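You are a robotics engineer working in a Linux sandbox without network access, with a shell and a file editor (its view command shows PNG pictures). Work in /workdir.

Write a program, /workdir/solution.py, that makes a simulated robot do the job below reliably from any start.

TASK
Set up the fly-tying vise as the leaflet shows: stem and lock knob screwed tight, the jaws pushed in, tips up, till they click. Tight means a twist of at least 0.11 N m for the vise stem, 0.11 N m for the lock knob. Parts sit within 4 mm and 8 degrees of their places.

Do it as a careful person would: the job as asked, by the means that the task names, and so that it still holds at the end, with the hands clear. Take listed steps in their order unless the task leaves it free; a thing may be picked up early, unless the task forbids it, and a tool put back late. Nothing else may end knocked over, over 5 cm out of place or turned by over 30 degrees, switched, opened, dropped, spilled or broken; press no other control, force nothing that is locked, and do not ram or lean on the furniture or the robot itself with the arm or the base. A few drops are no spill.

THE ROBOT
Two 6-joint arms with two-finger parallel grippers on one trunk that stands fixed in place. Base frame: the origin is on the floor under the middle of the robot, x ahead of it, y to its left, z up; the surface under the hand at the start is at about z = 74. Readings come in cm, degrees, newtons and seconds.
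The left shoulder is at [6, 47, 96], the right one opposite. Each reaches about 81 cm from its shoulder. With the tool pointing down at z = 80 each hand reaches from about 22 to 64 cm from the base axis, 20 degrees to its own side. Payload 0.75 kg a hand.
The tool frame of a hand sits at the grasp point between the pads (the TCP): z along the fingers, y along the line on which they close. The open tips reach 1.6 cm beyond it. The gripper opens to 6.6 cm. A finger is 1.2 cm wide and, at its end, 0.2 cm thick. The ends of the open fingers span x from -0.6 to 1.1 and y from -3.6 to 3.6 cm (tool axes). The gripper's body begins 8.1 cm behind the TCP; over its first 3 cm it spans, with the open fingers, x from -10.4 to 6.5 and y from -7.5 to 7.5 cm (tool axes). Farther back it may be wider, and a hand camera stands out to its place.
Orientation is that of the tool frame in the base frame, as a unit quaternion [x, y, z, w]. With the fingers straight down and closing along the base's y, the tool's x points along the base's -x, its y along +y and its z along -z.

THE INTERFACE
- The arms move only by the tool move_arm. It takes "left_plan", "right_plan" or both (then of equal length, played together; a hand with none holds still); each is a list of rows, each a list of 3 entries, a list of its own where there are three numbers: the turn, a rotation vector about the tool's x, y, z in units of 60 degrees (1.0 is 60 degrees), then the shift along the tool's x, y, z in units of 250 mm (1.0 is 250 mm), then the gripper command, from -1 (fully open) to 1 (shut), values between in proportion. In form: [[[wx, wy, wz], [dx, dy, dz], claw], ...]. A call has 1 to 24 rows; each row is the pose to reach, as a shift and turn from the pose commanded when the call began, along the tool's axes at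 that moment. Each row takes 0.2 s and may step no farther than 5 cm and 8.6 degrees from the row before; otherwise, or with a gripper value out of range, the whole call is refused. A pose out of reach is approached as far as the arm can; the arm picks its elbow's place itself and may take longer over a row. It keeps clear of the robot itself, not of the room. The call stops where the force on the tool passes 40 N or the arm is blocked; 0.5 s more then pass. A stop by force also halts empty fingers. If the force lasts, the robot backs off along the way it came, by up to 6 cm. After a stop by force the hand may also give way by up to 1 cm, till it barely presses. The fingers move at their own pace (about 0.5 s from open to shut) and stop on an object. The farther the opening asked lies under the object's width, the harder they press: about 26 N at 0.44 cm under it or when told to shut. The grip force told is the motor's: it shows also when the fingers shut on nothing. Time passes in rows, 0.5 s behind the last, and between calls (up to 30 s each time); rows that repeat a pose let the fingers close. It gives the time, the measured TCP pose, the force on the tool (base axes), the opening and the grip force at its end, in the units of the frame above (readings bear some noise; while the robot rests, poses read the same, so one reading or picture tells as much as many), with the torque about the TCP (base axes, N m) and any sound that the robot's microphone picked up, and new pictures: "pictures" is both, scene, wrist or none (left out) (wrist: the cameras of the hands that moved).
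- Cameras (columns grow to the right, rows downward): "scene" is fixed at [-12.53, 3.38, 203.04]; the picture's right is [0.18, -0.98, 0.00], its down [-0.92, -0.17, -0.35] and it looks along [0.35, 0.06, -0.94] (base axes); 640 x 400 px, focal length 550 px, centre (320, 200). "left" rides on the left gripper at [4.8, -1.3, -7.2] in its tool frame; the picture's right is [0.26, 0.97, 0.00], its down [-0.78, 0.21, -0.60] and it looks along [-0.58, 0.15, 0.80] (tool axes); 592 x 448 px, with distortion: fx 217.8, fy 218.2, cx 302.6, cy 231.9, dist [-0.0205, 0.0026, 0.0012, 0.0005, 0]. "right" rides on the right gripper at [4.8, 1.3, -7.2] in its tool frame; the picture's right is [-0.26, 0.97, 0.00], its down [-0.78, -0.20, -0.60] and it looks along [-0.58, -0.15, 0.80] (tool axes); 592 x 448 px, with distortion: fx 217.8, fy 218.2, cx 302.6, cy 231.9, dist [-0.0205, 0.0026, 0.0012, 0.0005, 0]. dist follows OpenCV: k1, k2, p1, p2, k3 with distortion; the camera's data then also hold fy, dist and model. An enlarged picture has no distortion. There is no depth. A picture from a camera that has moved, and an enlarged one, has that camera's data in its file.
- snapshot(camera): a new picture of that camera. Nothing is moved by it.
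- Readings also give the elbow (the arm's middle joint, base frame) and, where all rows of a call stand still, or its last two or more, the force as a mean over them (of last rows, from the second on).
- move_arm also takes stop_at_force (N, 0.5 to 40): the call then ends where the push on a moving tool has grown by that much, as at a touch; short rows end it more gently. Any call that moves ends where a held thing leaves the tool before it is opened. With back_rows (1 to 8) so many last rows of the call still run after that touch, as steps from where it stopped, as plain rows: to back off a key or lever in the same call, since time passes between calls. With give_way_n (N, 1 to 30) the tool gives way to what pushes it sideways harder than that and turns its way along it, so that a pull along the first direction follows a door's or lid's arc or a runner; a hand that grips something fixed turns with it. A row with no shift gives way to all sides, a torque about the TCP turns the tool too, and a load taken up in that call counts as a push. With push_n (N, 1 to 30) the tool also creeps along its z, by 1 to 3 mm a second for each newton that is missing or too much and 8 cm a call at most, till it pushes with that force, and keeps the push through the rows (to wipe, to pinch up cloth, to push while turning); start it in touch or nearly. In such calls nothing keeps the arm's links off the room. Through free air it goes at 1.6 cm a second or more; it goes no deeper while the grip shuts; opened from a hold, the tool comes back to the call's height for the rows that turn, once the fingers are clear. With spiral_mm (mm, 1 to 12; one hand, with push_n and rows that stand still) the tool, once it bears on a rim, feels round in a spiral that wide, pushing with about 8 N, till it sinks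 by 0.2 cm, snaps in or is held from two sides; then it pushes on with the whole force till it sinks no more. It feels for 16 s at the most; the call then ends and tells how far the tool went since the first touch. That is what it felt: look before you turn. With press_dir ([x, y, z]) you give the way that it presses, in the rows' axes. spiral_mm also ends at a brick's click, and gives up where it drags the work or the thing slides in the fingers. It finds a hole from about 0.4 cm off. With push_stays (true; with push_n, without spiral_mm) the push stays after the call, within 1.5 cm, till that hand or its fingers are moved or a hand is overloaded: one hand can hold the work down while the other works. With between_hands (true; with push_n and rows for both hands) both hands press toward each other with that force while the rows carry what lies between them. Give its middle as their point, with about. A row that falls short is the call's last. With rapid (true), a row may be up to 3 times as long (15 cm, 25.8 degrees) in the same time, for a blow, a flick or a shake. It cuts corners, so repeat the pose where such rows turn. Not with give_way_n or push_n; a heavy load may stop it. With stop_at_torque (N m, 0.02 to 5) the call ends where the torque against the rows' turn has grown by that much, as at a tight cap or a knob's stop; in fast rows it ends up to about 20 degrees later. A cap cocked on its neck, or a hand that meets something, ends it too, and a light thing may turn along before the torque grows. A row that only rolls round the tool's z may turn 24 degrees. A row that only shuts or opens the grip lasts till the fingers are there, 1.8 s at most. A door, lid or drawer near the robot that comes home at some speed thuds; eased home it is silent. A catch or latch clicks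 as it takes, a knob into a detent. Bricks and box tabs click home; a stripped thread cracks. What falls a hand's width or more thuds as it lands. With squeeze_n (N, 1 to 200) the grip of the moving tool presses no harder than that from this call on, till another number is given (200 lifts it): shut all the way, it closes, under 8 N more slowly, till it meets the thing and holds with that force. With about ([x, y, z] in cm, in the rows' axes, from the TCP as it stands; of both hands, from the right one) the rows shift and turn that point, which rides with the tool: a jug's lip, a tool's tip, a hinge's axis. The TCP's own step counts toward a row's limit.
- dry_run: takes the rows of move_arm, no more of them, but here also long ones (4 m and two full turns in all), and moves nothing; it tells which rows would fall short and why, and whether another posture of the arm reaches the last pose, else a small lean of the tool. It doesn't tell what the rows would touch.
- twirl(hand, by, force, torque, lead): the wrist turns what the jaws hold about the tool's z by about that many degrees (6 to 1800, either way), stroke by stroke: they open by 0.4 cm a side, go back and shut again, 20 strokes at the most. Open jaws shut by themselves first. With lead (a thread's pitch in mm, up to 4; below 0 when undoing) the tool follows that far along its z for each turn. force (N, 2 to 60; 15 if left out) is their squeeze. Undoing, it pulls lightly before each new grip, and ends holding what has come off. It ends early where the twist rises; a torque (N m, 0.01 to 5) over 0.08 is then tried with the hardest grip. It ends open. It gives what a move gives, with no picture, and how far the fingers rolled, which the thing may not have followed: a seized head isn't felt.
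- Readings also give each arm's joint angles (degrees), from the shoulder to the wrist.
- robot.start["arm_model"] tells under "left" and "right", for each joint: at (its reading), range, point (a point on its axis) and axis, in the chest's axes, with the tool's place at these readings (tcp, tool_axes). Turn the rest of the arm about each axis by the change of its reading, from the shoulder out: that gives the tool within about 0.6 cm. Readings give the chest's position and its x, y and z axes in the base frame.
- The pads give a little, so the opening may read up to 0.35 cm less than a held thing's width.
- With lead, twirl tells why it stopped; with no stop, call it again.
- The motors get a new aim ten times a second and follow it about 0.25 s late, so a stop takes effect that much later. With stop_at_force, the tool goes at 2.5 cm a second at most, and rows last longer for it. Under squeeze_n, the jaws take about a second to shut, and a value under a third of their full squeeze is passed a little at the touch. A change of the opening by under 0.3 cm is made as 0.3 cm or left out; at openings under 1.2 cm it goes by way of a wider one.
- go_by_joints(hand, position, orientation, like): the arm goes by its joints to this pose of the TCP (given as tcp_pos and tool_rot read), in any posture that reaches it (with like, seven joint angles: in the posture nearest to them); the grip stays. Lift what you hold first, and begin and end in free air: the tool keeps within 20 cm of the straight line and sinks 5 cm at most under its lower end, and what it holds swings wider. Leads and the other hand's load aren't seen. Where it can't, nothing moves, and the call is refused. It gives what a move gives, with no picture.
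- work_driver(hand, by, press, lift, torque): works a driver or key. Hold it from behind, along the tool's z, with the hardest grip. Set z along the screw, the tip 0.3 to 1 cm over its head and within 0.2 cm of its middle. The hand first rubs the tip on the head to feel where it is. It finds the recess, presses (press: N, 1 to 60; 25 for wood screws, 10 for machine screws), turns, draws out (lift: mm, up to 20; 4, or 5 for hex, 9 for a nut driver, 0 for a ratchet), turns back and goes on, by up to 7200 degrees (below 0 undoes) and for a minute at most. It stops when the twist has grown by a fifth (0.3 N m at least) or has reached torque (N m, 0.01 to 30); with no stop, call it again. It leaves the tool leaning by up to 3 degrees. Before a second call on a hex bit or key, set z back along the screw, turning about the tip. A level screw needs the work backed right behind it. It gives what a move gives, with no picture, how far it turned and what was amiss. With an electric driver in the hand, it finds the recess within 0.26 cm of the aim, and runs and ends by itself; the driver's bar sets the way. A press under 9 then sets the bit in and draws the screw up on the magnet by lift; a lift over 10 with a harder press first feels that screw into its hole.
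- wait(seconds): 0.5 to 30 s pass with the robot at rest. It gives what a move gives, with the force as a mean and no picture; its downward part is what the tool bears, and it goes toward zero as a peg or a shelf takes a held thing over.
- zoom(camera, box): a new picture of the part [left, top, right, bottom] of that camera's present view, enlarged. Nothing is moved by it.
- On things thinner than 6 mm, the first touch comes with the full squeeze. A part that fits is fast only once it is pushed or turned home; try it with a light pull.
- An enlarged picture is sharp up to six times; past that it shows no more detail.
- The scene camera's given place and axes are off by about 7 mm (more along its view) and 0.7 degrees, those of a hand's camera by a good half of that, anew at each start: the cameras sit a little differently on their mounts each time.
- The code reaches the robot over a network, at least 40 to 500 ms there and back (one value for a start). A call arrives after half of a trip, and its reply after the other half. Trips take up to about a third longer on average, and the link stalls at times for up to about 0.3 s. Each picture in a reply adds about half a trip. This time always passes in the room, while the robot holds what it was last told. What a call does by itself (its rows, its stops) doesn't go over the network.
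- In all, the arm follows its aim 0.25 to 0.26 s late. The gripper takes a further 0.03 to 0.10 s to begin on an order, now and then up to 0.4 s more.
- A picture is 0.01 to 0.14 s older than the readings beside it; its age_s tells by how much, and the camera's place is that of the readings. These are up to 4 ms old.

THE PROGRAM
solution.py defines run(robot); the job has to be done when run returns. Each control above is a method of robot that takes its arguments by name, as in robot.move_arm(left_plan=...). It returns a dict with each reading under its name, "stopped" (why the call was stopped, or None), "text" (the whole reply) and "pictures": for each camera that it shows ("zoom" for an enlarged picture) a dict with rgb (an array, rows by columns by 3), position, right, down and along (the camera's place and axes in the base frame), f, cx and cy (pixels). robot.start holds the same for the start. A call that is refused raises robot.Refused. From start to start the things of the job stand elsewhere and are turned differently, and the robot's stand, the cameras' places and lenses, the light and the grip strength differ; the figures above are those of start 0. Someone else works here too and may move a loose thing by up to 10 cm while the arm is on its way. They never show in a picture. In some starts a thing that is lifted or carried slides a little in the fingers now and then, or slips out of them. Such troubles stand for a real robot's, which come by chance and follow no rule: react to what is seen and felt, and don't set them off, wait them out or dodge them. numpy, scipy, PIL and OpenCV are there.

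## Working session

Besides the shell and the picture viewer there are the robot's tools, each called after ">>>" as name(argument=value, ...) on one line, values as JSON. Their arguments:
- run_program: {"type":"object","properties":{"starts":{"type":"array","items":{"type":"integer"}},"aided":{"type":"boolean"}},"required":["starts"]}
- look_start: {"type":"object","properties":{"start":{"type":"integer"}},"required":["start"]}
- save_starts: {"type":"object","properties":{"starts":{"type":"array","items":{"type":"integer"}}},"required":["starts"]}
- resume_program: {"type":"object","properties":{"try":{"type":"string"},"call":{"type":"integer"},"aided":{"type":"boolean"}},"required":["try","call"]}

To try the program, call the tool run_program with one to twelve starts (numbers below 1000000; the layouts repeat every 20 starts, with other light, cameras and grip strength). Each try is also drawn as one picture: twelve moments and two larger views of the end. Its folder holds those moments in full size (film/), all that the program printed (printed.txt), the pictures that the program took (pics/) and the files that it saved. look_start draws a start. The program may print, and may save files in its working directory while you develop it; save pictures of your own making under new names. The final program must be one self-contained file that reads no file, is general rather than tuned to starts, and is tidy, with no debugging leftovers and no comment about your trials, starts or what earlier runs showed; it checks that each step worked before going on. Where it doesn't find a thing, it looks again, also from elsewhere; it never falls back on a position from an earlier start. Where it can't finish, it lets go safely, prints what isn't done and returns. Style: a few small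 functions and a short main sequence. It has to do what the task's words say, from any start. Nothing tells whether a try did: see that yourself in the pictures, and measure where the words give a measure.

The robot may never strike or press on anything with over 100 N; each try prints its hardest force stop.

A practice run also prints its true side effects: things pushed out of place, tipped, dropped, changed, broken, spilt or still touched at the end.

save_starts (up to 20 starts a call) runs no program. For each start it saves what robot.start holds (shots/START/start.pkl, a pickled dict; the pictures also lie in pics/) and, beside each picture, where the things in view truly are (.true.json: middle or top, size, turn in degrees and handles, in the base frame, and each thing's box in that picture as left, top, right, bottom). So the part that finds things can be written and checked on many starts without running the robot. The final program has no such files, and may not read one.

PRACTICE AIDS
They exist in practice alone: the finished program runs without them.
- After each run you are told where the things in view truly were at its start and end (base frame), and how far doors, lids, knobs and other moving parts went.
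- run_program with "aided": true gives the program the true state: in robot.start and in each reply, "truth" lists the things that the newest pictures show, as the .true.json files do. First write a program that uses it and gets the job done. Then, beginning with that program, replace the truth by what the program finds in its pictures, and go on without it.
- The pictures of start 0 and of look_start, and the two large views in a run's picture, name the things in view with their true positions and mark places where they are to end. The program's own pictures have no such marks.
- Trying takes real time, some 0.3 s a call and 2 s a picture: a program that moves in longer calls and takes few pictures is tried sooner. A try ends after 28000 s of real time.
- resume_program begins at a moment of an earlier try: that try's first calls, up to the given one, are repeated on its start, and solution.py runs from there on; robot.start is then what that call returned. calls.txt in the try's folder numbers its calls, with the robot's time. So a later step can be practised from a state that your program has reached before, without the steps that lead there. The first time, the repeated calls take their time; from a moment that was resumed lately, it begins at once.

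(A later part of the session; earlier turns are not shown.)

```bash
cd /workdir; ls; wc -l src/*.py exp/*.py
```

```text
build.py
cal_an.py
cal_fit.py
crop.py
dev0.py
dev1.py
dimfit.py
exp
fake.py
pics
runs
shapes_dev.py
sheet.py
shots
solution.py
src
start0
t_find.py
t_fine.py
t_lay.py
t_plan.py
v
  203 src/arm.py
   59 src/base0.py
   89 src/est.py
   89 src/find.py
  160 src/geo.py
   17 src/head.py
   95 src/job.py
   71 src/kin.py
   22 src/kin0.py
   87 src/pic.py
   65 src/plan.py
   67 src/shapes.py
  173 src/world.py
   34 exp/cal1.py
   55 exp/devlib.py
   23 exp/fine.py
   28 exp/fric.py
   24 exp/stem1.py
   12 exp/stem2.py
   27 exp/stem3.py
   13 exp/survey.py
   31 exp/survey1.py
   50 exp/survey2.py
 1494 total
```

```bash
cd /workdir; cat src/head.py src/geo.py src/shapes.py src/kin.py
```

```text
"""Sets up the fly-tying vise with two soft arms, guided by models of the parts fitted to the hand cameras' pictures."""

import copy
import functools
import itertools

import cv2
import numpy as np
from numpy.linalg import inv, norm
from scipy.spatial import ConvexHull
from scipy.spatial.transform import Rotation


class Trouble(Exception):
    """A step did not work out."""


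# ---------------------------------------------------------------- geometry (cm, degrees, 4x4 poses)

X, Y, Z = np.eye(3)


def unit(v):
    return np.asarray(v, float) / norm(v)


def frame(position, axes=np.eye(3)):
    pose = np.eye(4)
    pose[:3, :3], pose[:3, 3] = axes, position
    return pose


def shift(x=0.0, y=0.0, z=0.0):
    return frame([x, y, z])


def turn(axis, degrees):
    return frame(np.zeros(3), Rotation.from_rotvec(unit(axis) * np.radians(degrees)).as_matrix())


def aligning(a, b):
    """The least turn that takes direction a to direction b."""
    return frame(np.zeros(3), Rotation.align_vectors([b], [a])[0].as_matrix())


def apply(pose, points):
    return np.asarray(points) @ pose[:3, :3].T + pose[:3, 3]


def nudge(pose, twist):
    """A pose shifted by twist[:3] and turned about its own origin by twist[3:] (radians)."""
    return frame(pose[:3, 3] + twist[:3], Rotation.from_rotvec(twist[3:]).as_matrix() @ pose[:3, :3])


def offset(start, goal):
    """The twist that nudges start onto goal."""
    return np.r_[goal[:3, 3] - start[:3, 3], Rotation.from_matrix(goal[:3, :3] @ start[:3, :3].T).as_rotvec()]


def distance(a, b):
    """How far apart two poses are, with ten degrees counted as a centimetre."""
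    return norm(offset(a, b) * np.repeat([1, 5.7], 3))


def products(*choices):
    """All products of one pose from each list."""
    return functools.reduce(lambda a, b: (a[:, None] @ np.array(b)).reshape(-1, 4, 4), choices, np.eye(4)[None])


def heading(v):
    return np.degrees(np.arctan2(v[1], v[0]))


def angle(a, b):
    return np.degrees(np.arccos(np.clip(unit(a) @ unit(b), -1, 1)))


def wrap(degrees, period=360.0):
    return (degrees + period / 2) % period - period / 2


def circle(radius, z, x=0.0, sides=28):
    a = np.arange(sides) * 2 * np.pi / sides
    radius *= 1 + 3.3 / sides ** 2
    return np.c_[x + radius * np.cos(a), radius * np.sin(a), np.full(sides, z)]


def square(half, z):
    return np.array([[half, half, z], [-half, half, z], [-half, -half, z], [half, -half, z]])


def drum(radius, low, high, chamfer=0.0, x=0.0):
    """The corners of an upright cylinder with chamfered rims."""
    rings = {(radius - chamfer, low), (radius, low + chamfer), (radius, high - chamfer), (radius - chamfer, high)}
    return np.vstack([circle(r, z, x) for r, z in sorted(rings)])


def rod(start, end, radius):
    axis = np.subtract(end, start)
    return apply(frame(start) @ aligning(Z, axis), np.vstack([circle(radius, z, sides=14) for z in (0, norm(axis))]))


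def block(xs, ys, zs, bevel=0.0):
    """The corners of a box with bevelled edges."""
    corners = np.array(list(itertools.product(xs, ys, zs)), float)
    inward = np.sign(corners.mean(0) - corners) * bevel
    return np.unique(np.vstack([corners + inward * (1 - axis) for axis in np.eye(3)]), axis=0)


def mirrored(corners):
    return np.vstack([corners, np.multiply(corners, [1, -1, 1])])


class Solid:
    """A convex piece. It hides things and blocks the hand; if it has a paint, its edges are sought in pictures."""

    def __init__(self, points, paint=None, creases=True):
        self.points, self.paint, self.hull = np.asarray(points, float), paint, ConvexHull(points)
        self.planes = np.unique(self.hull.equations.round(4), axis=0)
        self.centre = (self.points.min(0) + self.points.max(0)) / 2
        self.radius = norm(self.points - self.centre, axis=1).max()
        face, corner = np.divmod(np.arange(self.hull.neighbors.size), 3)
        other = self.hull.neighbors.ravel()
        normals = self.hull.equations[face, :3], self.hull.equations[other, :3]
        ends = [self.points[self.hull.simplices[face, (corner + k) % 3]] for k in (1, 2)]
        bend = (normals[0] * normals[1]).sum(1)
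        real = (face < other) & (bend < 0.9999)
        self.edges = np.stack([*ends, *normals], axis=1)[real]
        self.sharp = (bend[real] < 0.85) & creases

    def mark(self, line, normal):
        """Adds a closed line drawn on one face, such as the rim of a hole."""
        normals = np.tile(normal, (len(line), 1))
        self.edges = np.concatenate([self.edges, np.stack([line, np.roll(line, 1, 0), normals, normals], axis=1)])
        self.sharp = np.r_[self.sharp, np.ones(len(line), bool)]
        return self

    def cloud(self):
        """Points spread over the surface."""
        spacing = 0.6 if self.paint else 1.3
        n = int(2 * self.radius / spacing) + 1
        weights = np.array([(i, j, n - i - j) for i in range(n + 1) for j in range(n + 1 - i)]) / n
        points = np.vstack([self.points, *(weights @ self.points[self.hull.simplices])])
        return points[np.unique(np.round(points / spacing) @ [1, 1e3, 1e6], return_index=True)[1]]

    def gap(self, points):
        return (points @ self.planes[:, :3].T + self.planes[:, 3]).max(-1)

    def hides(self, eye, points):
        """Which of the points lie behind this solid as seen from the eye."""
        rays, middle = points - eye, self.centre - eye
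        along = np.clip(rays @ middle / (rays * rays).sum(1), 0, 1)
        near = norm(rays * along[:, None] - middle, axis=1) < self.radius
        slope = rays[near] @ self.planes[:, :3].T + 1e-12
        meet = -(self.planes[:, :3] @ eye + self.planes[:, 3] + 0.015) / slope
        near[near] = np.where(slope < 0, meet, 0).max(1, initial=0) < np.where(slope > 0, meet, 1).min(1, initial=1)
        return near


def cloud(solids):
    return np.vstack([solid.cloud for solid in solids])


def clearance(points, obstacles, most=3.0):
    """The least distance from the points to the obstacles, a list of poses with their solids."""
    for pose, solids in obstacles:
        local = apply(inv(pose), points)
        low, high = local.min(0) - most, local.max(0) + most
        for solid in solids:
            first, last = solid.hull.min_bound, solid.hull.max_bound
            if (first < high).all() and (last > low).all():
                near = local[((local > first - most) & (local < last + most)).all(1)]
                most = min(most, solid.gap(near).min(initial=most))
    return most


# ---------------------------------------------------------------- the things and the hands

TABLE_HEIGHT, BOARD, PLATE = 74.0, 0.8, 1.65


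def tube(radius, bore, height, paint):
    return Solid(drum(radius, 0, height, 0.05), paint, False).mark(circle(bore, height), Z).mark(circle(bore, 0), -Z)


def part_shapes():
    """Parts that go on the stem have its axis as their z and point along x. The first solid is the one looked for."""
    level = shift(z=1.1) @ turn(Y, 90)
    return {
        "table": [Solid(block((18, 110), (-70, 90), (-5, 0))), Solid(block((-20, 19), (-70, 70), (0, 10)))],
        "pedestal": [Solid(block((-3.5, 11.5), (-5.5, 5.5), (0.04, PLATE), 0.32), "green", False),
                     Solid(drum(1.38, 1.45, 2.8, 0.12), "steel").mark(circle(0.38, 2.8), Z)],
        "stem board": [Solid(block((-9, 9), (-8, 8), (0, 0.73)), "brown"),
                       Solid(drum(1.37, 0.73, 2) + [5, 4, 0], "brown")],
        "jaws board": [Solid(block((-10.5, 10.5), (-9.5, 9.5), (0, 0.73)), "brown")],
        "leaflet": [Solid(mirrored([(0, 21, 0.6), (0.4, 21, 0), (14.9, 21, 26.5), (15.3, 21, 26.3)]), "white", False)],
        "stem": [Solid(drum(0.6, 2.8, 14.6), "steel"), Solid(drum(1.02, 1, 2.8), "steel"),
                 Solid(drum(0.39, 0, 1, 0.07), "steel", False), Solid(drum(0.28, 16.6, 17.6, 0.07), "steel", False),
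                 Solid(np.vstack([square(0.4, 14.6), square(0.4, 16.5), square(0.3, 16.6)]), "steel")],
        "dish": [Solid(drum(3.2, 0, 1.36, x=5.4), "white").mark(circle(2.9, 1.36, 5.4), Z),
                 tube(1.1, 0.62, 2, "white"), Solid(block((1, 2.2), (-0.6, 0.6), (0, 0.9)), "white")],
        "sleeve": [tube(0.9, 0.72, 6.5, "brass")],
        "cradle": [tube(1.09, 0.72, 2, "black"), Solid(rod((1.1, 0, 1.1), (12.6, 0, 1.1), 0.17), "steel", False),
                   *[Solid(rod((13, 0, 3.7), end, 0.18), "steel", False)
                     for end in ((13, 0, 1.5), (13, 1, 4.65), (13, -1, 4.65))]],
        "head": [Solid(block((1.17, 3.58), (-1.08, 1.08), (0.02, 2.18)), "blue").mark(apply(level, square(0.43, 3.58)), X),
                 Solid(block((-1.17, 1.17), (-1.17, 1.17), (0, 2.2)), "blue")
                 .mark(square(0.44, 2.2), Z).mark(square(0.44, 0), -Z),
                 Solid(apply(level, drum(0.8, -2.4, -1, 0.08)), "brass", False),
                 Solid(rod((-2.95, -0.2, 1.1), (-2.95, -3.4, 1.1), 0.22), "steel", False),
                 Solid(rod((-3.1, -3.4, 1.1), (-4.3, -3.4, 1.1), 0.42), "black", False)],
        "knob": [Solid(drum(1.19, 0.52, 1.5, 0.08), "brass", False).mark(circle(0.29, 1.5), Z),
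                 Solid(drum(0.79, 0, 0.52), "brass").mark(circle(0.29, 0), -Z)],
        "jaws": [Solid(block((2, 5.82), (-0.76, 0.76), (-0.77, 0.77), 0.08), "black", False),
                 Solid(block((0, 2), (-0.4, 0.4), (-0.4, 0.4)), "steel"),
                 Solid(mirrored([(2.75, 0.3, 0.77), (5.3, 0.3, 0.77), (2.75, 0.3, 1.15), (5.3, 0.3, 1.3)]), "brass"),
                 Solid(mirrored([(5.82, 0.6, -0.6), (5.82, 0.6, 0.72), (7.3, 0.45, 0.3), (9.2, 0.13, 1.73),
                                 (9.2, 0.13, 2.02)]), "steel", False)]}


SHAPES = part_shapes()
CORNERS = {name: np.vstack([solid.points for solid in solids]) for name, solids in SHAPES.items()}
HAND_BODY = [Solid(block((-2.7, 3.3), (-7.6, 7.6), (-11.5, -8))), Solid(block((-3, 3), (-3.5, 3.5), (-24, -11.5))),
             Solid(mirrored([(-10.6, 2.4, -9.8), (-10, 2.4, -14.6), (-6, 2.4, -8.7), (-2.7, 2.4, -11), (-2.7, 2.4, -14)])),
             Solid(mirrored([(3.3, 2.3, -7.4), (3.3, 2.3, -9), (5.6, 2.3, -9.2), (6.7, 2.3, -7.9), (5.6, 2.3, -6.9)]))]


@functools.lru_cache(200)
def fingers(gap):
    tip = [(x, y, 1.6) for x in (-0.2, 0.8) for y in (0.03, 0.2)]
    root = [(-2.25, 0.58, -4.5), (-2.25, 2.6, -4.5), (2.15, 0.58, -4.5), (2.15, 2.6, -4.5)]
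    pieces = (np.array(tip + root), "black"), (block((-2.7, 3.1), (0.55, 3.3), (-8.2, -4), 0.5), None)
    return [Solid((points + [0, gap / 2, 0]) * [1, s, 1], paint, False) for points, paint in pieces for s in (1, -1)]


@functools.lru_cache(200)
def hand_cloud(gap):
    return cloud(fingers(gap) + HAND_BODY)




HAND_CORNERS = np.unique(np.vstack([solid.points for solid in fingers(3) + HAND_BODY]) * [1, 0, 1], axis=0)
# ---------------------------------------------------------------- the arms' kinematics

UPPER_ARM, FOREARM, HAND, ELBOW_SET = 30.594, 30.0, 20.0, 11.31
HANDED = {"left": -1, "right": 1}
LOWEST, HIGHEST = np.array([-80, -95, 22, -172, 12, -172]), np.array([110, 66, 168, 172, 120, 172])


def spin(axis, degrees):
    """Turn matrices about the y (1) or z (2) axis for any array of angles."""
    cos, sin = np.cos(np.radians(degrees)), np.sin(np.radians(degrees))
    a, b = (axis + 1) % 3, (axis + 2) % 3
    matrix = np.zeros(np.shape(cos) + (3, 3))
    matrix[..., axis, axis], matrix[..., a, a], matrix[..., b, b] = 1, cos, cos
    matrix[..., a, b], matrix[..., b, a] = -sin, sin
    return matrix


def shoulder(side):
    return np.array([6.0, -47.0 * HANDED[side], 96.0])


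def hand_pose(side, joints):
    """The tool poses for joint angles (..., 6)."""
    q, sign = np.moveaxis(joints, -1, 0), HANDED[side]
    waist = spin(2, sign * q[0])
    upper, fore = waist @ spin(1, q[1] + ELBOW_SET), waist @ spin(1, q[1] + q[2])
    pose = np.zeros(np.shape(q[0]) + (4, 4))
    pose[..., :3, :3], pose[..., 3, 3] = fore @ spin(2, sign * q[3]) @ spin(1, q[4]) @ spin(2, sign * q[5]), 1
    pose[..., :3, 3] = shoulder(side) + UPPER_ARM * upper[..., 2] + FOREARM * fore[..., 2] + HAND * pose[..., :3, 2]
    return pose


def joint_angles(side, poses):
    """The joint angles for tool poses (..., 4, 4), with the elbow up and the wrist always bent the same way."""
    sign, out = HANDED[side], np.moveaxis(poses[..., :3, 3] - HAND * poses[..., :3, 2] - shoulder(side), -1, 0)
    span, pitch = norm(out, axis=0), np.degrees(np.arctan2(np.hypot(out[0], out[1]), out[2]))
    at_shoulder, at_wrist = [np.degrees(np.arccos(np.clip((a * a + span ** 2 - b * b) / (2 * a * span), -1, 1)))
                             for a, b in ((UPPER_ARM, FOREARM), (FOREARM, UPPER_ARM))]
    rest = np.swapaxes(spin(2, heading(out)) @ spin(1, pitch + at_wrist), -1, -2) @ poses[..., :3, :3]
    return np.stack([sign * heading(out), pitch - at_shoulder - ELBOW_SET, at_shoulder + at_wrist + ELBOW_SET,
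                     sign * heading([rest[..., 0, 2], rest[..., 1, 2]]),
                     np.degrees(np.arccos(np.clip(rest[..., 2, 2], -1, 1))),
                     sign * heading([-rest[..., 2, 0], rest[..., 2, 1]])], axis=-1)


def neighbours(side, joints):
    """The tool pose, and the six poses with one joint turned by a tenth of a degree."""
    return hand_pose(side, joints[..., None, :] + np.vstack([np.zeros(6), np.eye(6) * 0.1]))


def leverage(side, joints):
    """How far the hand's weight sinks for a turn of each joint, in half metres a radian."""
    poses = neighbours(side, joints)
    heights = poses[..., 2, 3] - 11 * poses[..., 2, 2]
    return (heights[..., :1] - heights[..., 1:]) / np.radians(0.1) / 50


def sharpened(side, joints, pose):
    """Rounded joint readings, made finer by the tool pose read with them."""
    here, *others = neighbours(side, joints)
    weights = np.repeat([6, 30], 3)
    slopes = np.array([offset(here, other) * weights for other in others]) / 0.1
    return joints + np.linalg.solve(slopes @ slopes.T + np.eye(6), slopes @ (offset(here, pose) * weights))


def strain(joints):
    """How awkward postures are: it grows near the joints' limits and a straight wrist, and is endless beyond them."""
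    room = np.minimum(joints - LOWEST, HIGHEST - joints)
    return np.where((room > 0).all(-1), np.exp(-np.abs(room) / 12).sum(-1), np.inf)
```

```bash
cd /workdir; cat src/pic.py src/est.py src/world.py
```

```text
# ---------------------------------------------------------------- pictures

PAINTS = ["steel", "wood", "brass", "blue", "green", "black", "white", "brown"]


def colours(rgb):
    """Brightness, redness and yellowness of each pixel, on a log scale."""
    red, green, blue = np.moveaxis(np.log(cv2.GaussianBlur(rgb, (0, 0), 0.9).astype(np.float32) + 8), 2, 0)
    return np.dstack([(red + green + blue) / 3, red - green, green - blue])


def wood_colour(rgb):
    """The table top's colour in a wide view: it is the large bright and yellowish part."""
    pixels = colours(rgb).reshape(-1, 3)
    ranked = pixels[np.argsort(pixels @ [1, 0, 3])]
    rough = np.median(ranked[int(0.8 * len(ranked)):], axis=0)
    return np.median(pixels[(np.abs(pixels - rough) < [0.35, 0.035, 0.05]).all(1)], axis=0)


def paint_map(rgb, wood):
    bright, red, yellow = np.moveaxis(colours(rgb) - wood, 2, 0)
    tests = [yellow > 0.22, (yellow < -0.5) & (red < -0.3), (red < -0.29) & (yellow > red + 0.05),
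             bright < np.where(yellow < -0.3, -0.6, -0.9), (yellow < -0.14) & (red < -0.07),
             (cv2.GaussianBlur(red - yellow / 2, (0, 0), 2) > 0.04) & (bright < -0.08)]
    return np.select(tests, range(2, 8), 1)


def sample(image, pixels):
    pixels = pixels.astype(np.float32)
    layers = [cv2.remap(np.ascontiguousarray(image[..., k:k + 3]), pixels, None, cv2.INTER_LINEAR,
                        borderMode=cv2.BORDER_REPLICATE) for k in range(0, image.shape[2], 3)]
    return np.concatenate(layers, axis=-1)


class Picture:
    """An undistorted picture of a hand's camera, with its paints and edges made ready for matching."""

    def __init__(self, side, data, wood):
        self.side, self.rgb, self.paints = side, data["rgb"], paint_map(data["rgb"], wood)
        self.f, self.centre = data["f"], np.array([data["cx"], data["cy"]]) - 0.5
        self.size, self.eye, self.hands = np.array(self.rgb.shape[1::-1]), side + " camera", {}
        tone = cv2.GaussianBlur(np.log(self.rgb.astype(np.float32) + 30), (0, 0), 0.9)
        self.slopes = np.dstack([cv2.Scharr(tone, -1, dx, 1 - dx, scale=1 / 32) for dx in (1, 0)])
        self.distances = self.edge_distances()

    def edge_distances(self):
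        """For each of twelve directions, the distance of every pixel from an edge that faces that way."""
        gx, gy = np.split(self.slopes, 2, axis=2)
        xx, yy, xy = (gx * gx).mean(2), (gy * gy).mean(2), (gx * gy).mean(2)
        facing, strength = np.arctan2(2 * xy, xx - yy) / 2, np.sqrt(np.hypot(xx - yy, 2 * xy)) * 4000
        ridges = cv2.Canny(*[(strength * f(facing)).astype(np.int16) for f in (np.cos, np.sin)], 50, 90, L2gradient=True)
        apart = [np.abs(wrap(np.degrees(facing) - 15 * k, 180)) for k in range(12)]
        return np.array([cv2.distanceTransform(np.uint8((ridges == 0) | (a > 19)), cv2.DIST_L2, 3) for a in apart])

    def pixels(self, seen):
        return self.centre + self.f * seen[..., :2] / np.maximum(seen[..., 2:], 0.1)

    def ray(self, pixel):
        return np.r_[(pixel - self.centre) / self.f, 1]

    def inside(self, pixels, margin=3):
        return ((pixels > margin) & (pixels < self.size - 1 - margin)).all(-1)

    def cells(self, pixels):
        return tuple(np.clip(pixels[..., k] + 0.5, 0, self.size[k] - 1).astype(int) for k in (1, 0))

    def misfit(self, pixels, normals, paints, slack):
        """How badly outline points fit: by the distance to an edge and by the paint on either side of them."""
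        way = np.round(np.degrees(np.arctan2(normals[:, 1], normals[:, 0])) / 15).astype(int) % 12
        cost = np.minimum(self.distances[(way, *self.cells(pixels))] / (slack + 1.3), 1)
        inner, outer = [self.paints[self.cells(pixels + (k * (slack + 1) * normals.T).T)] == paints for k in (-1, 1)]
        cost += (0.35 - 0.7 * inner + 0.35 * outer) * (paints > 0)
        return np.where(self.inside(pixels, 0), cost, 0.7)

    def crossings(self, pixels, normals, reach):
        """Offsets and weights of the edges that a short line across each outline point meets."""
        steps, tangents = np.arange(-reach - 1, reach + 2), normals[:, ::-1] * [-1, 1]
        lines = pixels[:, None] + steps[:, None] * normals[:, None]
        slopes = sum(sample(self.slopes, lines + k * tangents[:, None]) for k in (-1.5, 0, 1.5)) / 3
        across, along = [norm(slopes[..., :3] * d[:, :1, None] + slopes[..., 3:] * d[:, 1:, None], axis=2)
                         for d in (normals, tangents)]
        before, here, after = across[:, :-2], across[:, 1:-1], across[:, 2:]
        clear = np.maximum(here - 2 * along[:, 1:-1], 0) * (here > before) * (here >= after)
        places = steps[1:-1] + np.clip((after - before) / (2 * (2 * here - before - after) + 1e-9), -1, 1)
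        return places, clear ** 2 / (clear ** 2 + 0.025 ** 2) * (0.4 + 0.6 * here / (here.max(1, keepdims=True) + 1e-9))


# ---------------------------------------------------------------- fitting outlines to pictures

def hidden(points, blockers):
    covered = np.zeros(len(points), bool)
    for pose, solids in blockers:
        back = inv(pose)
        local = apply(back, points)
        for solid in solids:
            covered |= solid.hides(back[:3, 3], local)
    return covered


class Outline:
    """Points on the visible edges of a thing (camera frame), with their outward normals and the paint inside."""

    def __init__(self, picture, seen_as, solids, blockers, count):
        solids = [solid for solid in solids if solid.paint]
        edges, sharp = np.concatenate([s.edges for s in solids]), np.concatenate([s.sharp for s in solids])
        owner = np.repeat(np.arange(len(solids)), [len(s.edges) for s in solids])
        facing = (edges[:, 2:] * (inv(seen_as)[:3, 3] - edges[:, :1])).sum(2) > 0
        ends, rim = apply(seen_as, edges[:, :2]), facing[:, 0] != facing[:, 1]
        runs = np.diff(picture.pixels(ends), axis=1)[:, 0]
        lengths = norm(runs, axis=1) * (rim | facing[:, 0] & sharp) * (ends[..., 2] > 1).all(1) + 1e-9
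        marks = np.arange(1, lengths.sum(), np.clip(lengths.sum() / count, 2.5, 8))
        edge = np.searchsorted(np.cumsum(lengths), marks)
        back = (np.cumsum(lengths)[edge] - marks) / lengths[edge]
        self.points = ends[edge, 1] + back[:, None] * (ends[edge, 0] - ends[edge, 1])
        self.picture, self.origin, self.pixels = picture, seen_as[:3, 3], picture.pixels(self.points)
        normals = runs[edge, ::-1] * [-1, 1] / lengths[edge, None]
        middles = picture.pixels(apply(seen_as, [s.centre for s in solids]))[owner[edge]]
        self.normals = normals * np.sign(((self.pixels - middles) * normals).sum(1) + 1e-9)[:, None]
        self.paints = np.array([PAINTS.index(s.paint) for s in solids])[owner[edge]] * rim[edge]
        self.keep(~hidden(self.points, [(seen_as, solids)]))
        whole = len(self.points)
        self.keep(picture.inside(self.pixels))
        self.keep(~hidden(self.points, blockers))
        self.shown = len(self.points) / max(whole, 1)

    def keep(self, which):
        self.points, self.pixels, self.normals, self.paints = [
            a[which] for a in (self.points, self.pixels, self.normals, self.paints)]
        return self

    def thinned(self, count):
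        return copy.copy(self).keep(slice(None, None, len(self.points) // count + 1))

    def slopes(self):
        """How the pixels move with a twist of the thing in the camera frame."""
        by_shift = np.zeros((len(self.points), 2, 3))
        by_shift[:, :, :2], by_shift[:, :, 2] = np.eye(2), -self.points[:, :2] / self.points[:, 2:]
        by_shift *= self.picture.f / self.points[:, 2, None, None]
        return np.concatenate([by_shift, np.cross((self.points - self.origin)[:, None], by_shift)], axis=2)

    def misfit(self, pixels, slack):
        return self.picture.misfit(pixels, self.normals, self.paints, slack).mean(-1)


def search(outline, slope, rng):
    """The step, in standard deviations, that lays an outline best on the picture."""
    slopes = outline.slopes() @ slope
    across = np.einsum("ni,nij->nj", outline.normals, slopes)
    swing, ways = [a[:6] for a in np.linalg.svd(across / np.sqrt(len(across)), full_matrices=False)[1:]]
    best, slack = np.zeros((1, 6)), max(swing[0], 1.6)
    for count in (3000, 1500, 1000, 800, 800, 800):
        spread = np.minimum(slack / (swing + 1e-9), 1) * (1.3 if len(best) == 1 else 0.8)
        tries = np.vstack([best, best[rng.integers(len(best), size=count)] + rng.normal(size=(count, 6)) * spread])
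        slack = max(slack * 0.45, 1.2)
        cost = outline.misfit(outline.pixels + np.moveaxis(slopes @ ways.T @ tries.T, 2, 0), slack)
        best = tries[np.argsort(cost + 0.005 * (tries ** 2).sum(1))[:count // 40]]
        if slack == 1.2 and count < 1500:
            break
    return best[0] @ ways


def refine(outline, slope, so_far, reach):
    """Fits an outline to the edges near it. Gives a further step and the information then held."""
    rows = np.einsum("ni,nij->nj", outline.normals, outline.slopes()) @ slope
    places, weights = outline.picture.crossings(outline.pixels, outline.normals, reach)
    noise = np.hypot(0.5, 0.015 * outline.picture.f / outline.points[:, 2])
    worth, step = min(1, 30 / len(rows)), np.zeros(len(so_far))
    for blur in np.linspace(reach / 3, 0, 6).tolist() + [0, 0]:
        match = weights * np.exp(-0.5 * ((places - (rows @ step)[:, None]) / (1.3 * noise[:, None] + blur)) ** 2)
        trust = match.sum(1) / (match.sum(1) + 0.15)
        weighted = rows.T * (worth * trust / noise ** 2)
        information = weighted @ rows + np.eye(len(step))
        step = np.linalg.solve(information, weighted @ ((match * places).sum(1) / (match.sum(1) + 1e-12)) - so_far)
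    return step, information


# ---------------------------------------------------------------- what the robot believes

def doubt(cm, degrees, cm_z=None, degrees_z=None):
    """Standard deviations for a twist."""
    return np.r_[cm, cm, cm if cm_z is None else cm_z,
                 np.radians([degrees, degrees, degrees if degrees_z is None else degrees_z])]


class Belief:
    """A Kalman filter over named poses and parameter vectors."""

    def __init__(self):
        self.value, self.span, self.cov = {}, {}, np.zeros((0, 0))

    def reset(self, name, value, spread):
        """Gives an entry a new value with these standard deviations, unrelated to all other entries."""
        if name not in self.span:
            self.span[name] = slice(len(self.cov), len(self.cov) + len(spread))
            self.cov = np.pad(self.cov, (0, len(spread)))
        self.value[name] = value
        self.cov[self.span[name]] = self.cov[:, self.span[name]] = 0
        self.loosen(name, spread)

    def loosen(self, name, spread, pivot=None):
        """Adds doubt to an entry; a pose may have turned about a pivot in its parent's frame."""
        root = np.diag(spread)
        if pivot is not None:
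            root[:3, 3:] = np.cross(root[3:, 3:], self.value[name][:3, 3] - pivot).T
        self.cov[self.span[name], self.span[name]] += root @ root.T

    def moved(self, step):
        return {name: nudge(v, step[self.span[name]]) if v.ndim == 2 else v + step[self.span[name]]
                for name, v in self.value.items()}

    def slope(self, pose_of, names):
        """How the twist of a pose worked out from the named entries changes with all entries."""
        now, slope = pose_of(self.value), np.zeros((6, len(self.cov)))
        for name in names:
            v, span = self.value[name], self.span[name]
            for k, step in enumerate(np.eye(span.stop - span.start) * 1e-4):
                changed = {**self.value, name: nudge(v, step) if v.ndim == 2 else v + step}
                slope[:, span.start + k] = offset(now, pose_of(changed)) / 1e-4
        return slope

    def root(self):
        powers, ways = np.linalg.eigh(self.cov)
        return ways * np.sqrt(np.maximum(powers, 0))

    def fork(self):
        twin = copy.copy(self)
        twin.__dict__ = {key: copy.copy(item) for key, item in self.__dict__.items()}
        return twin


class World(Belief):
    """The poses of all things and the errors of both arms, kept up to date from pictures."""

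    def __init__(self):
        super().__init__()
        self.parent, self.joints, self.shapes = {"table": None}, {}, dict(SHAPES)
        self.reset("table", shift(z=TABLE_HEIGHT), doubt(0, 0, 0.2))

    def add_hand(self, side, mount):
        self.reset(side, np.zeros(6), np.zeros(6))
        self.reset(side + " errors", np.zeros(12), [1.5, 2.0, 2.0, 3.5, 2.5, 3.0, 0, 0.5, 0.7, 2.0, 2.0, 0])
        self.reset(side + " camera", mount, doubt(0.3, 0.45))
        self.parent[side + " camera"] = side

    def hand_read(self, side, joints, gap):
        """Takes a new reading; what the error model misses is allowed to change with the distance moved."""
        keep = np.exp(-np.abs(joints - self.joints.get(side, np.inf)).max() / 25)
        self.value[side] = self.value[side] * keep
        self.cov[self.span[side]] *= keep
        self.cov[:, self.span[side]] *= keep
        self.loosen(side, doubt(0.13, 0.3) * np.sqrt(1 - keep ** 2))
        self.joints[side], self.shapes[side] = joints, fingers(round(gap, 2)) + HAND_BODY[:3]

    def joint_errors(self, side, joints, value=None):
        errors = (value or self.value)[side + " errors"]
        return errors[:6] + errors[6:] * leverage(side, joints)

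    def pose(self, name, value=None):
        value = value or self.value
        if name in self.joints:
            joints = self.joints[name]
            return nudge(hand_pose(name, joints + self.joint_errors(name, joints, value)), value[name])
        return self.pose(self.parent[name], value) @ value[name] if self.parent[name] else value[name]

    def chain(self, name):
        """The entries that a pose depends on."""
        if name in self.joints:
            return {name, name + " errors"}
        return {name} | (self.chain(self.parent[name]) if self.parent[name] else set())

    def put(self, name, pose, spread, parent="table", pivot=None):
        """Says where a thing is (base frame), how well that is known, and what it moves with from now on."""
        back = inv(self.pose(parent))
        self.reset(name, back @ pose, np.zeros(6))
        self.loosen(name, spread, None if pivot is None else apply(back, pivot))
        self.parent[name] = parent

    def attach(self, name, parent, source=None):
        """Lets a thing, or a new copy of the source's pose, move with another from now on."""
        if source:
            self.reset(name, np.eye(4), np.zeros(6))
        shared = np.eye(len(self.cov))
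        self.value[name], shared[self.span[name]] = self.relative(source or name, parent)
        self.parent[name], self.cov = parent, shared @ self.cov @ shared.T

    def things(self):
        return [name for name in self.shapes if name in self.parent or name in self.joints]

    def riders(self, name):
        """The things that move with this one."""
        return [other for other in self.things() if other != name and name in self.chain(other)]

    def obstacles(self, ignored):
        return [(self.pose(name), self.shapes[name]) for name in self.things() if name not in ignored]

    def height_at(self, spot):
        """The height of what a thing would rest on at this spot."""
        tops = [top for name, top in (("stem board", BOARD), ("jaws board", BOARD), ("pedestal", PLATE))
                if name in self.parent
                and SHAPES[name][0].gap(apply(inv(self.pose(name)), spot) * [1, 1, 0] + 0.4 * Z) < 0]
        return self.pose("table")[2, 3] + max(tops, default=0)

    def scene(self, picture, value=None):
        """All things as that camera sees them."""
        eye = inv(self.pose(picture.eye, value))
        return {name: (eye @ self.pose(name, value), self.shapes[name]) for name in self.things()} | picture.hands

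    def keep(self, picture, name):
        """Lets a picture be used after the hands have moved on."""
        picture.hands = {side: seen for side, seen in self.scene(picture).items() if side in self.joints}
        self.attach(name, "table", picture.eye)
        picture.eye = name

    def outline(self, picture, name, value=None):
        scene = self.scene(picture, value)
        return Outline(picture, *scene[name], scene.values(), 250)

    def relative(self, name, parent):
        """The pose of one thing in another's frame, and how it changes with all entries."""
        def pose_of(value):
            return inv(self.pose(parent, value)) @ self.pose(name, value)
        return pose_of(self.value), self.slope(pose_of, self.chain(name) | self.chain(parent))

    def tie(self, picture, name):
        """A thing put where a picture shows it shares that camera's errors along the table."""
        slopes = (self.outline(picture, name).slopes() @ self.relative(name, picture.eye)[1]).reshape(-1, len(self.cov))
        own, shared = self.span[name].start + np.array([0, 1, 5]), np.eye(len(self.cov))
        shared[own] = 2 * shared[own] - np.linalg.lstsq(slopes[:, own], slopes, rcond=None)[0]
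        self.cov = shared @ self.cov @ shared.T

    def fit(self, picture, name, worst=0.45):
        """Fits a thing to a picture just taken, and learns from it if it fits. Gives the misfit, None if out of view."""
        outline, root = self.outline(picture, name), self.root()
        if len(outline.points) < 15:
            return None
        slope = self.relative(name, picture.eye)[1] @ root
        steps = search(outline.thinned(120), slope, np.random.default_rng(0))
        for reach in (7, 4, 3):
            outline = self.outline(picture, name, self.moved(root @ steps))
            if len(outline.points) < 15:
                return None
            step, information = refine(outline, slope, steps, reach)
            steps = steps + step
        misfit = outline.misfit(outline.pixels + outline.slopes() @ slope @ step, 1.5) + 0.004 * steps @ steps
        if misfit < worst:
            self.value, self.cov = self.moved(root @ steps), root @ inv(information) @ root.T
        return misfit
```

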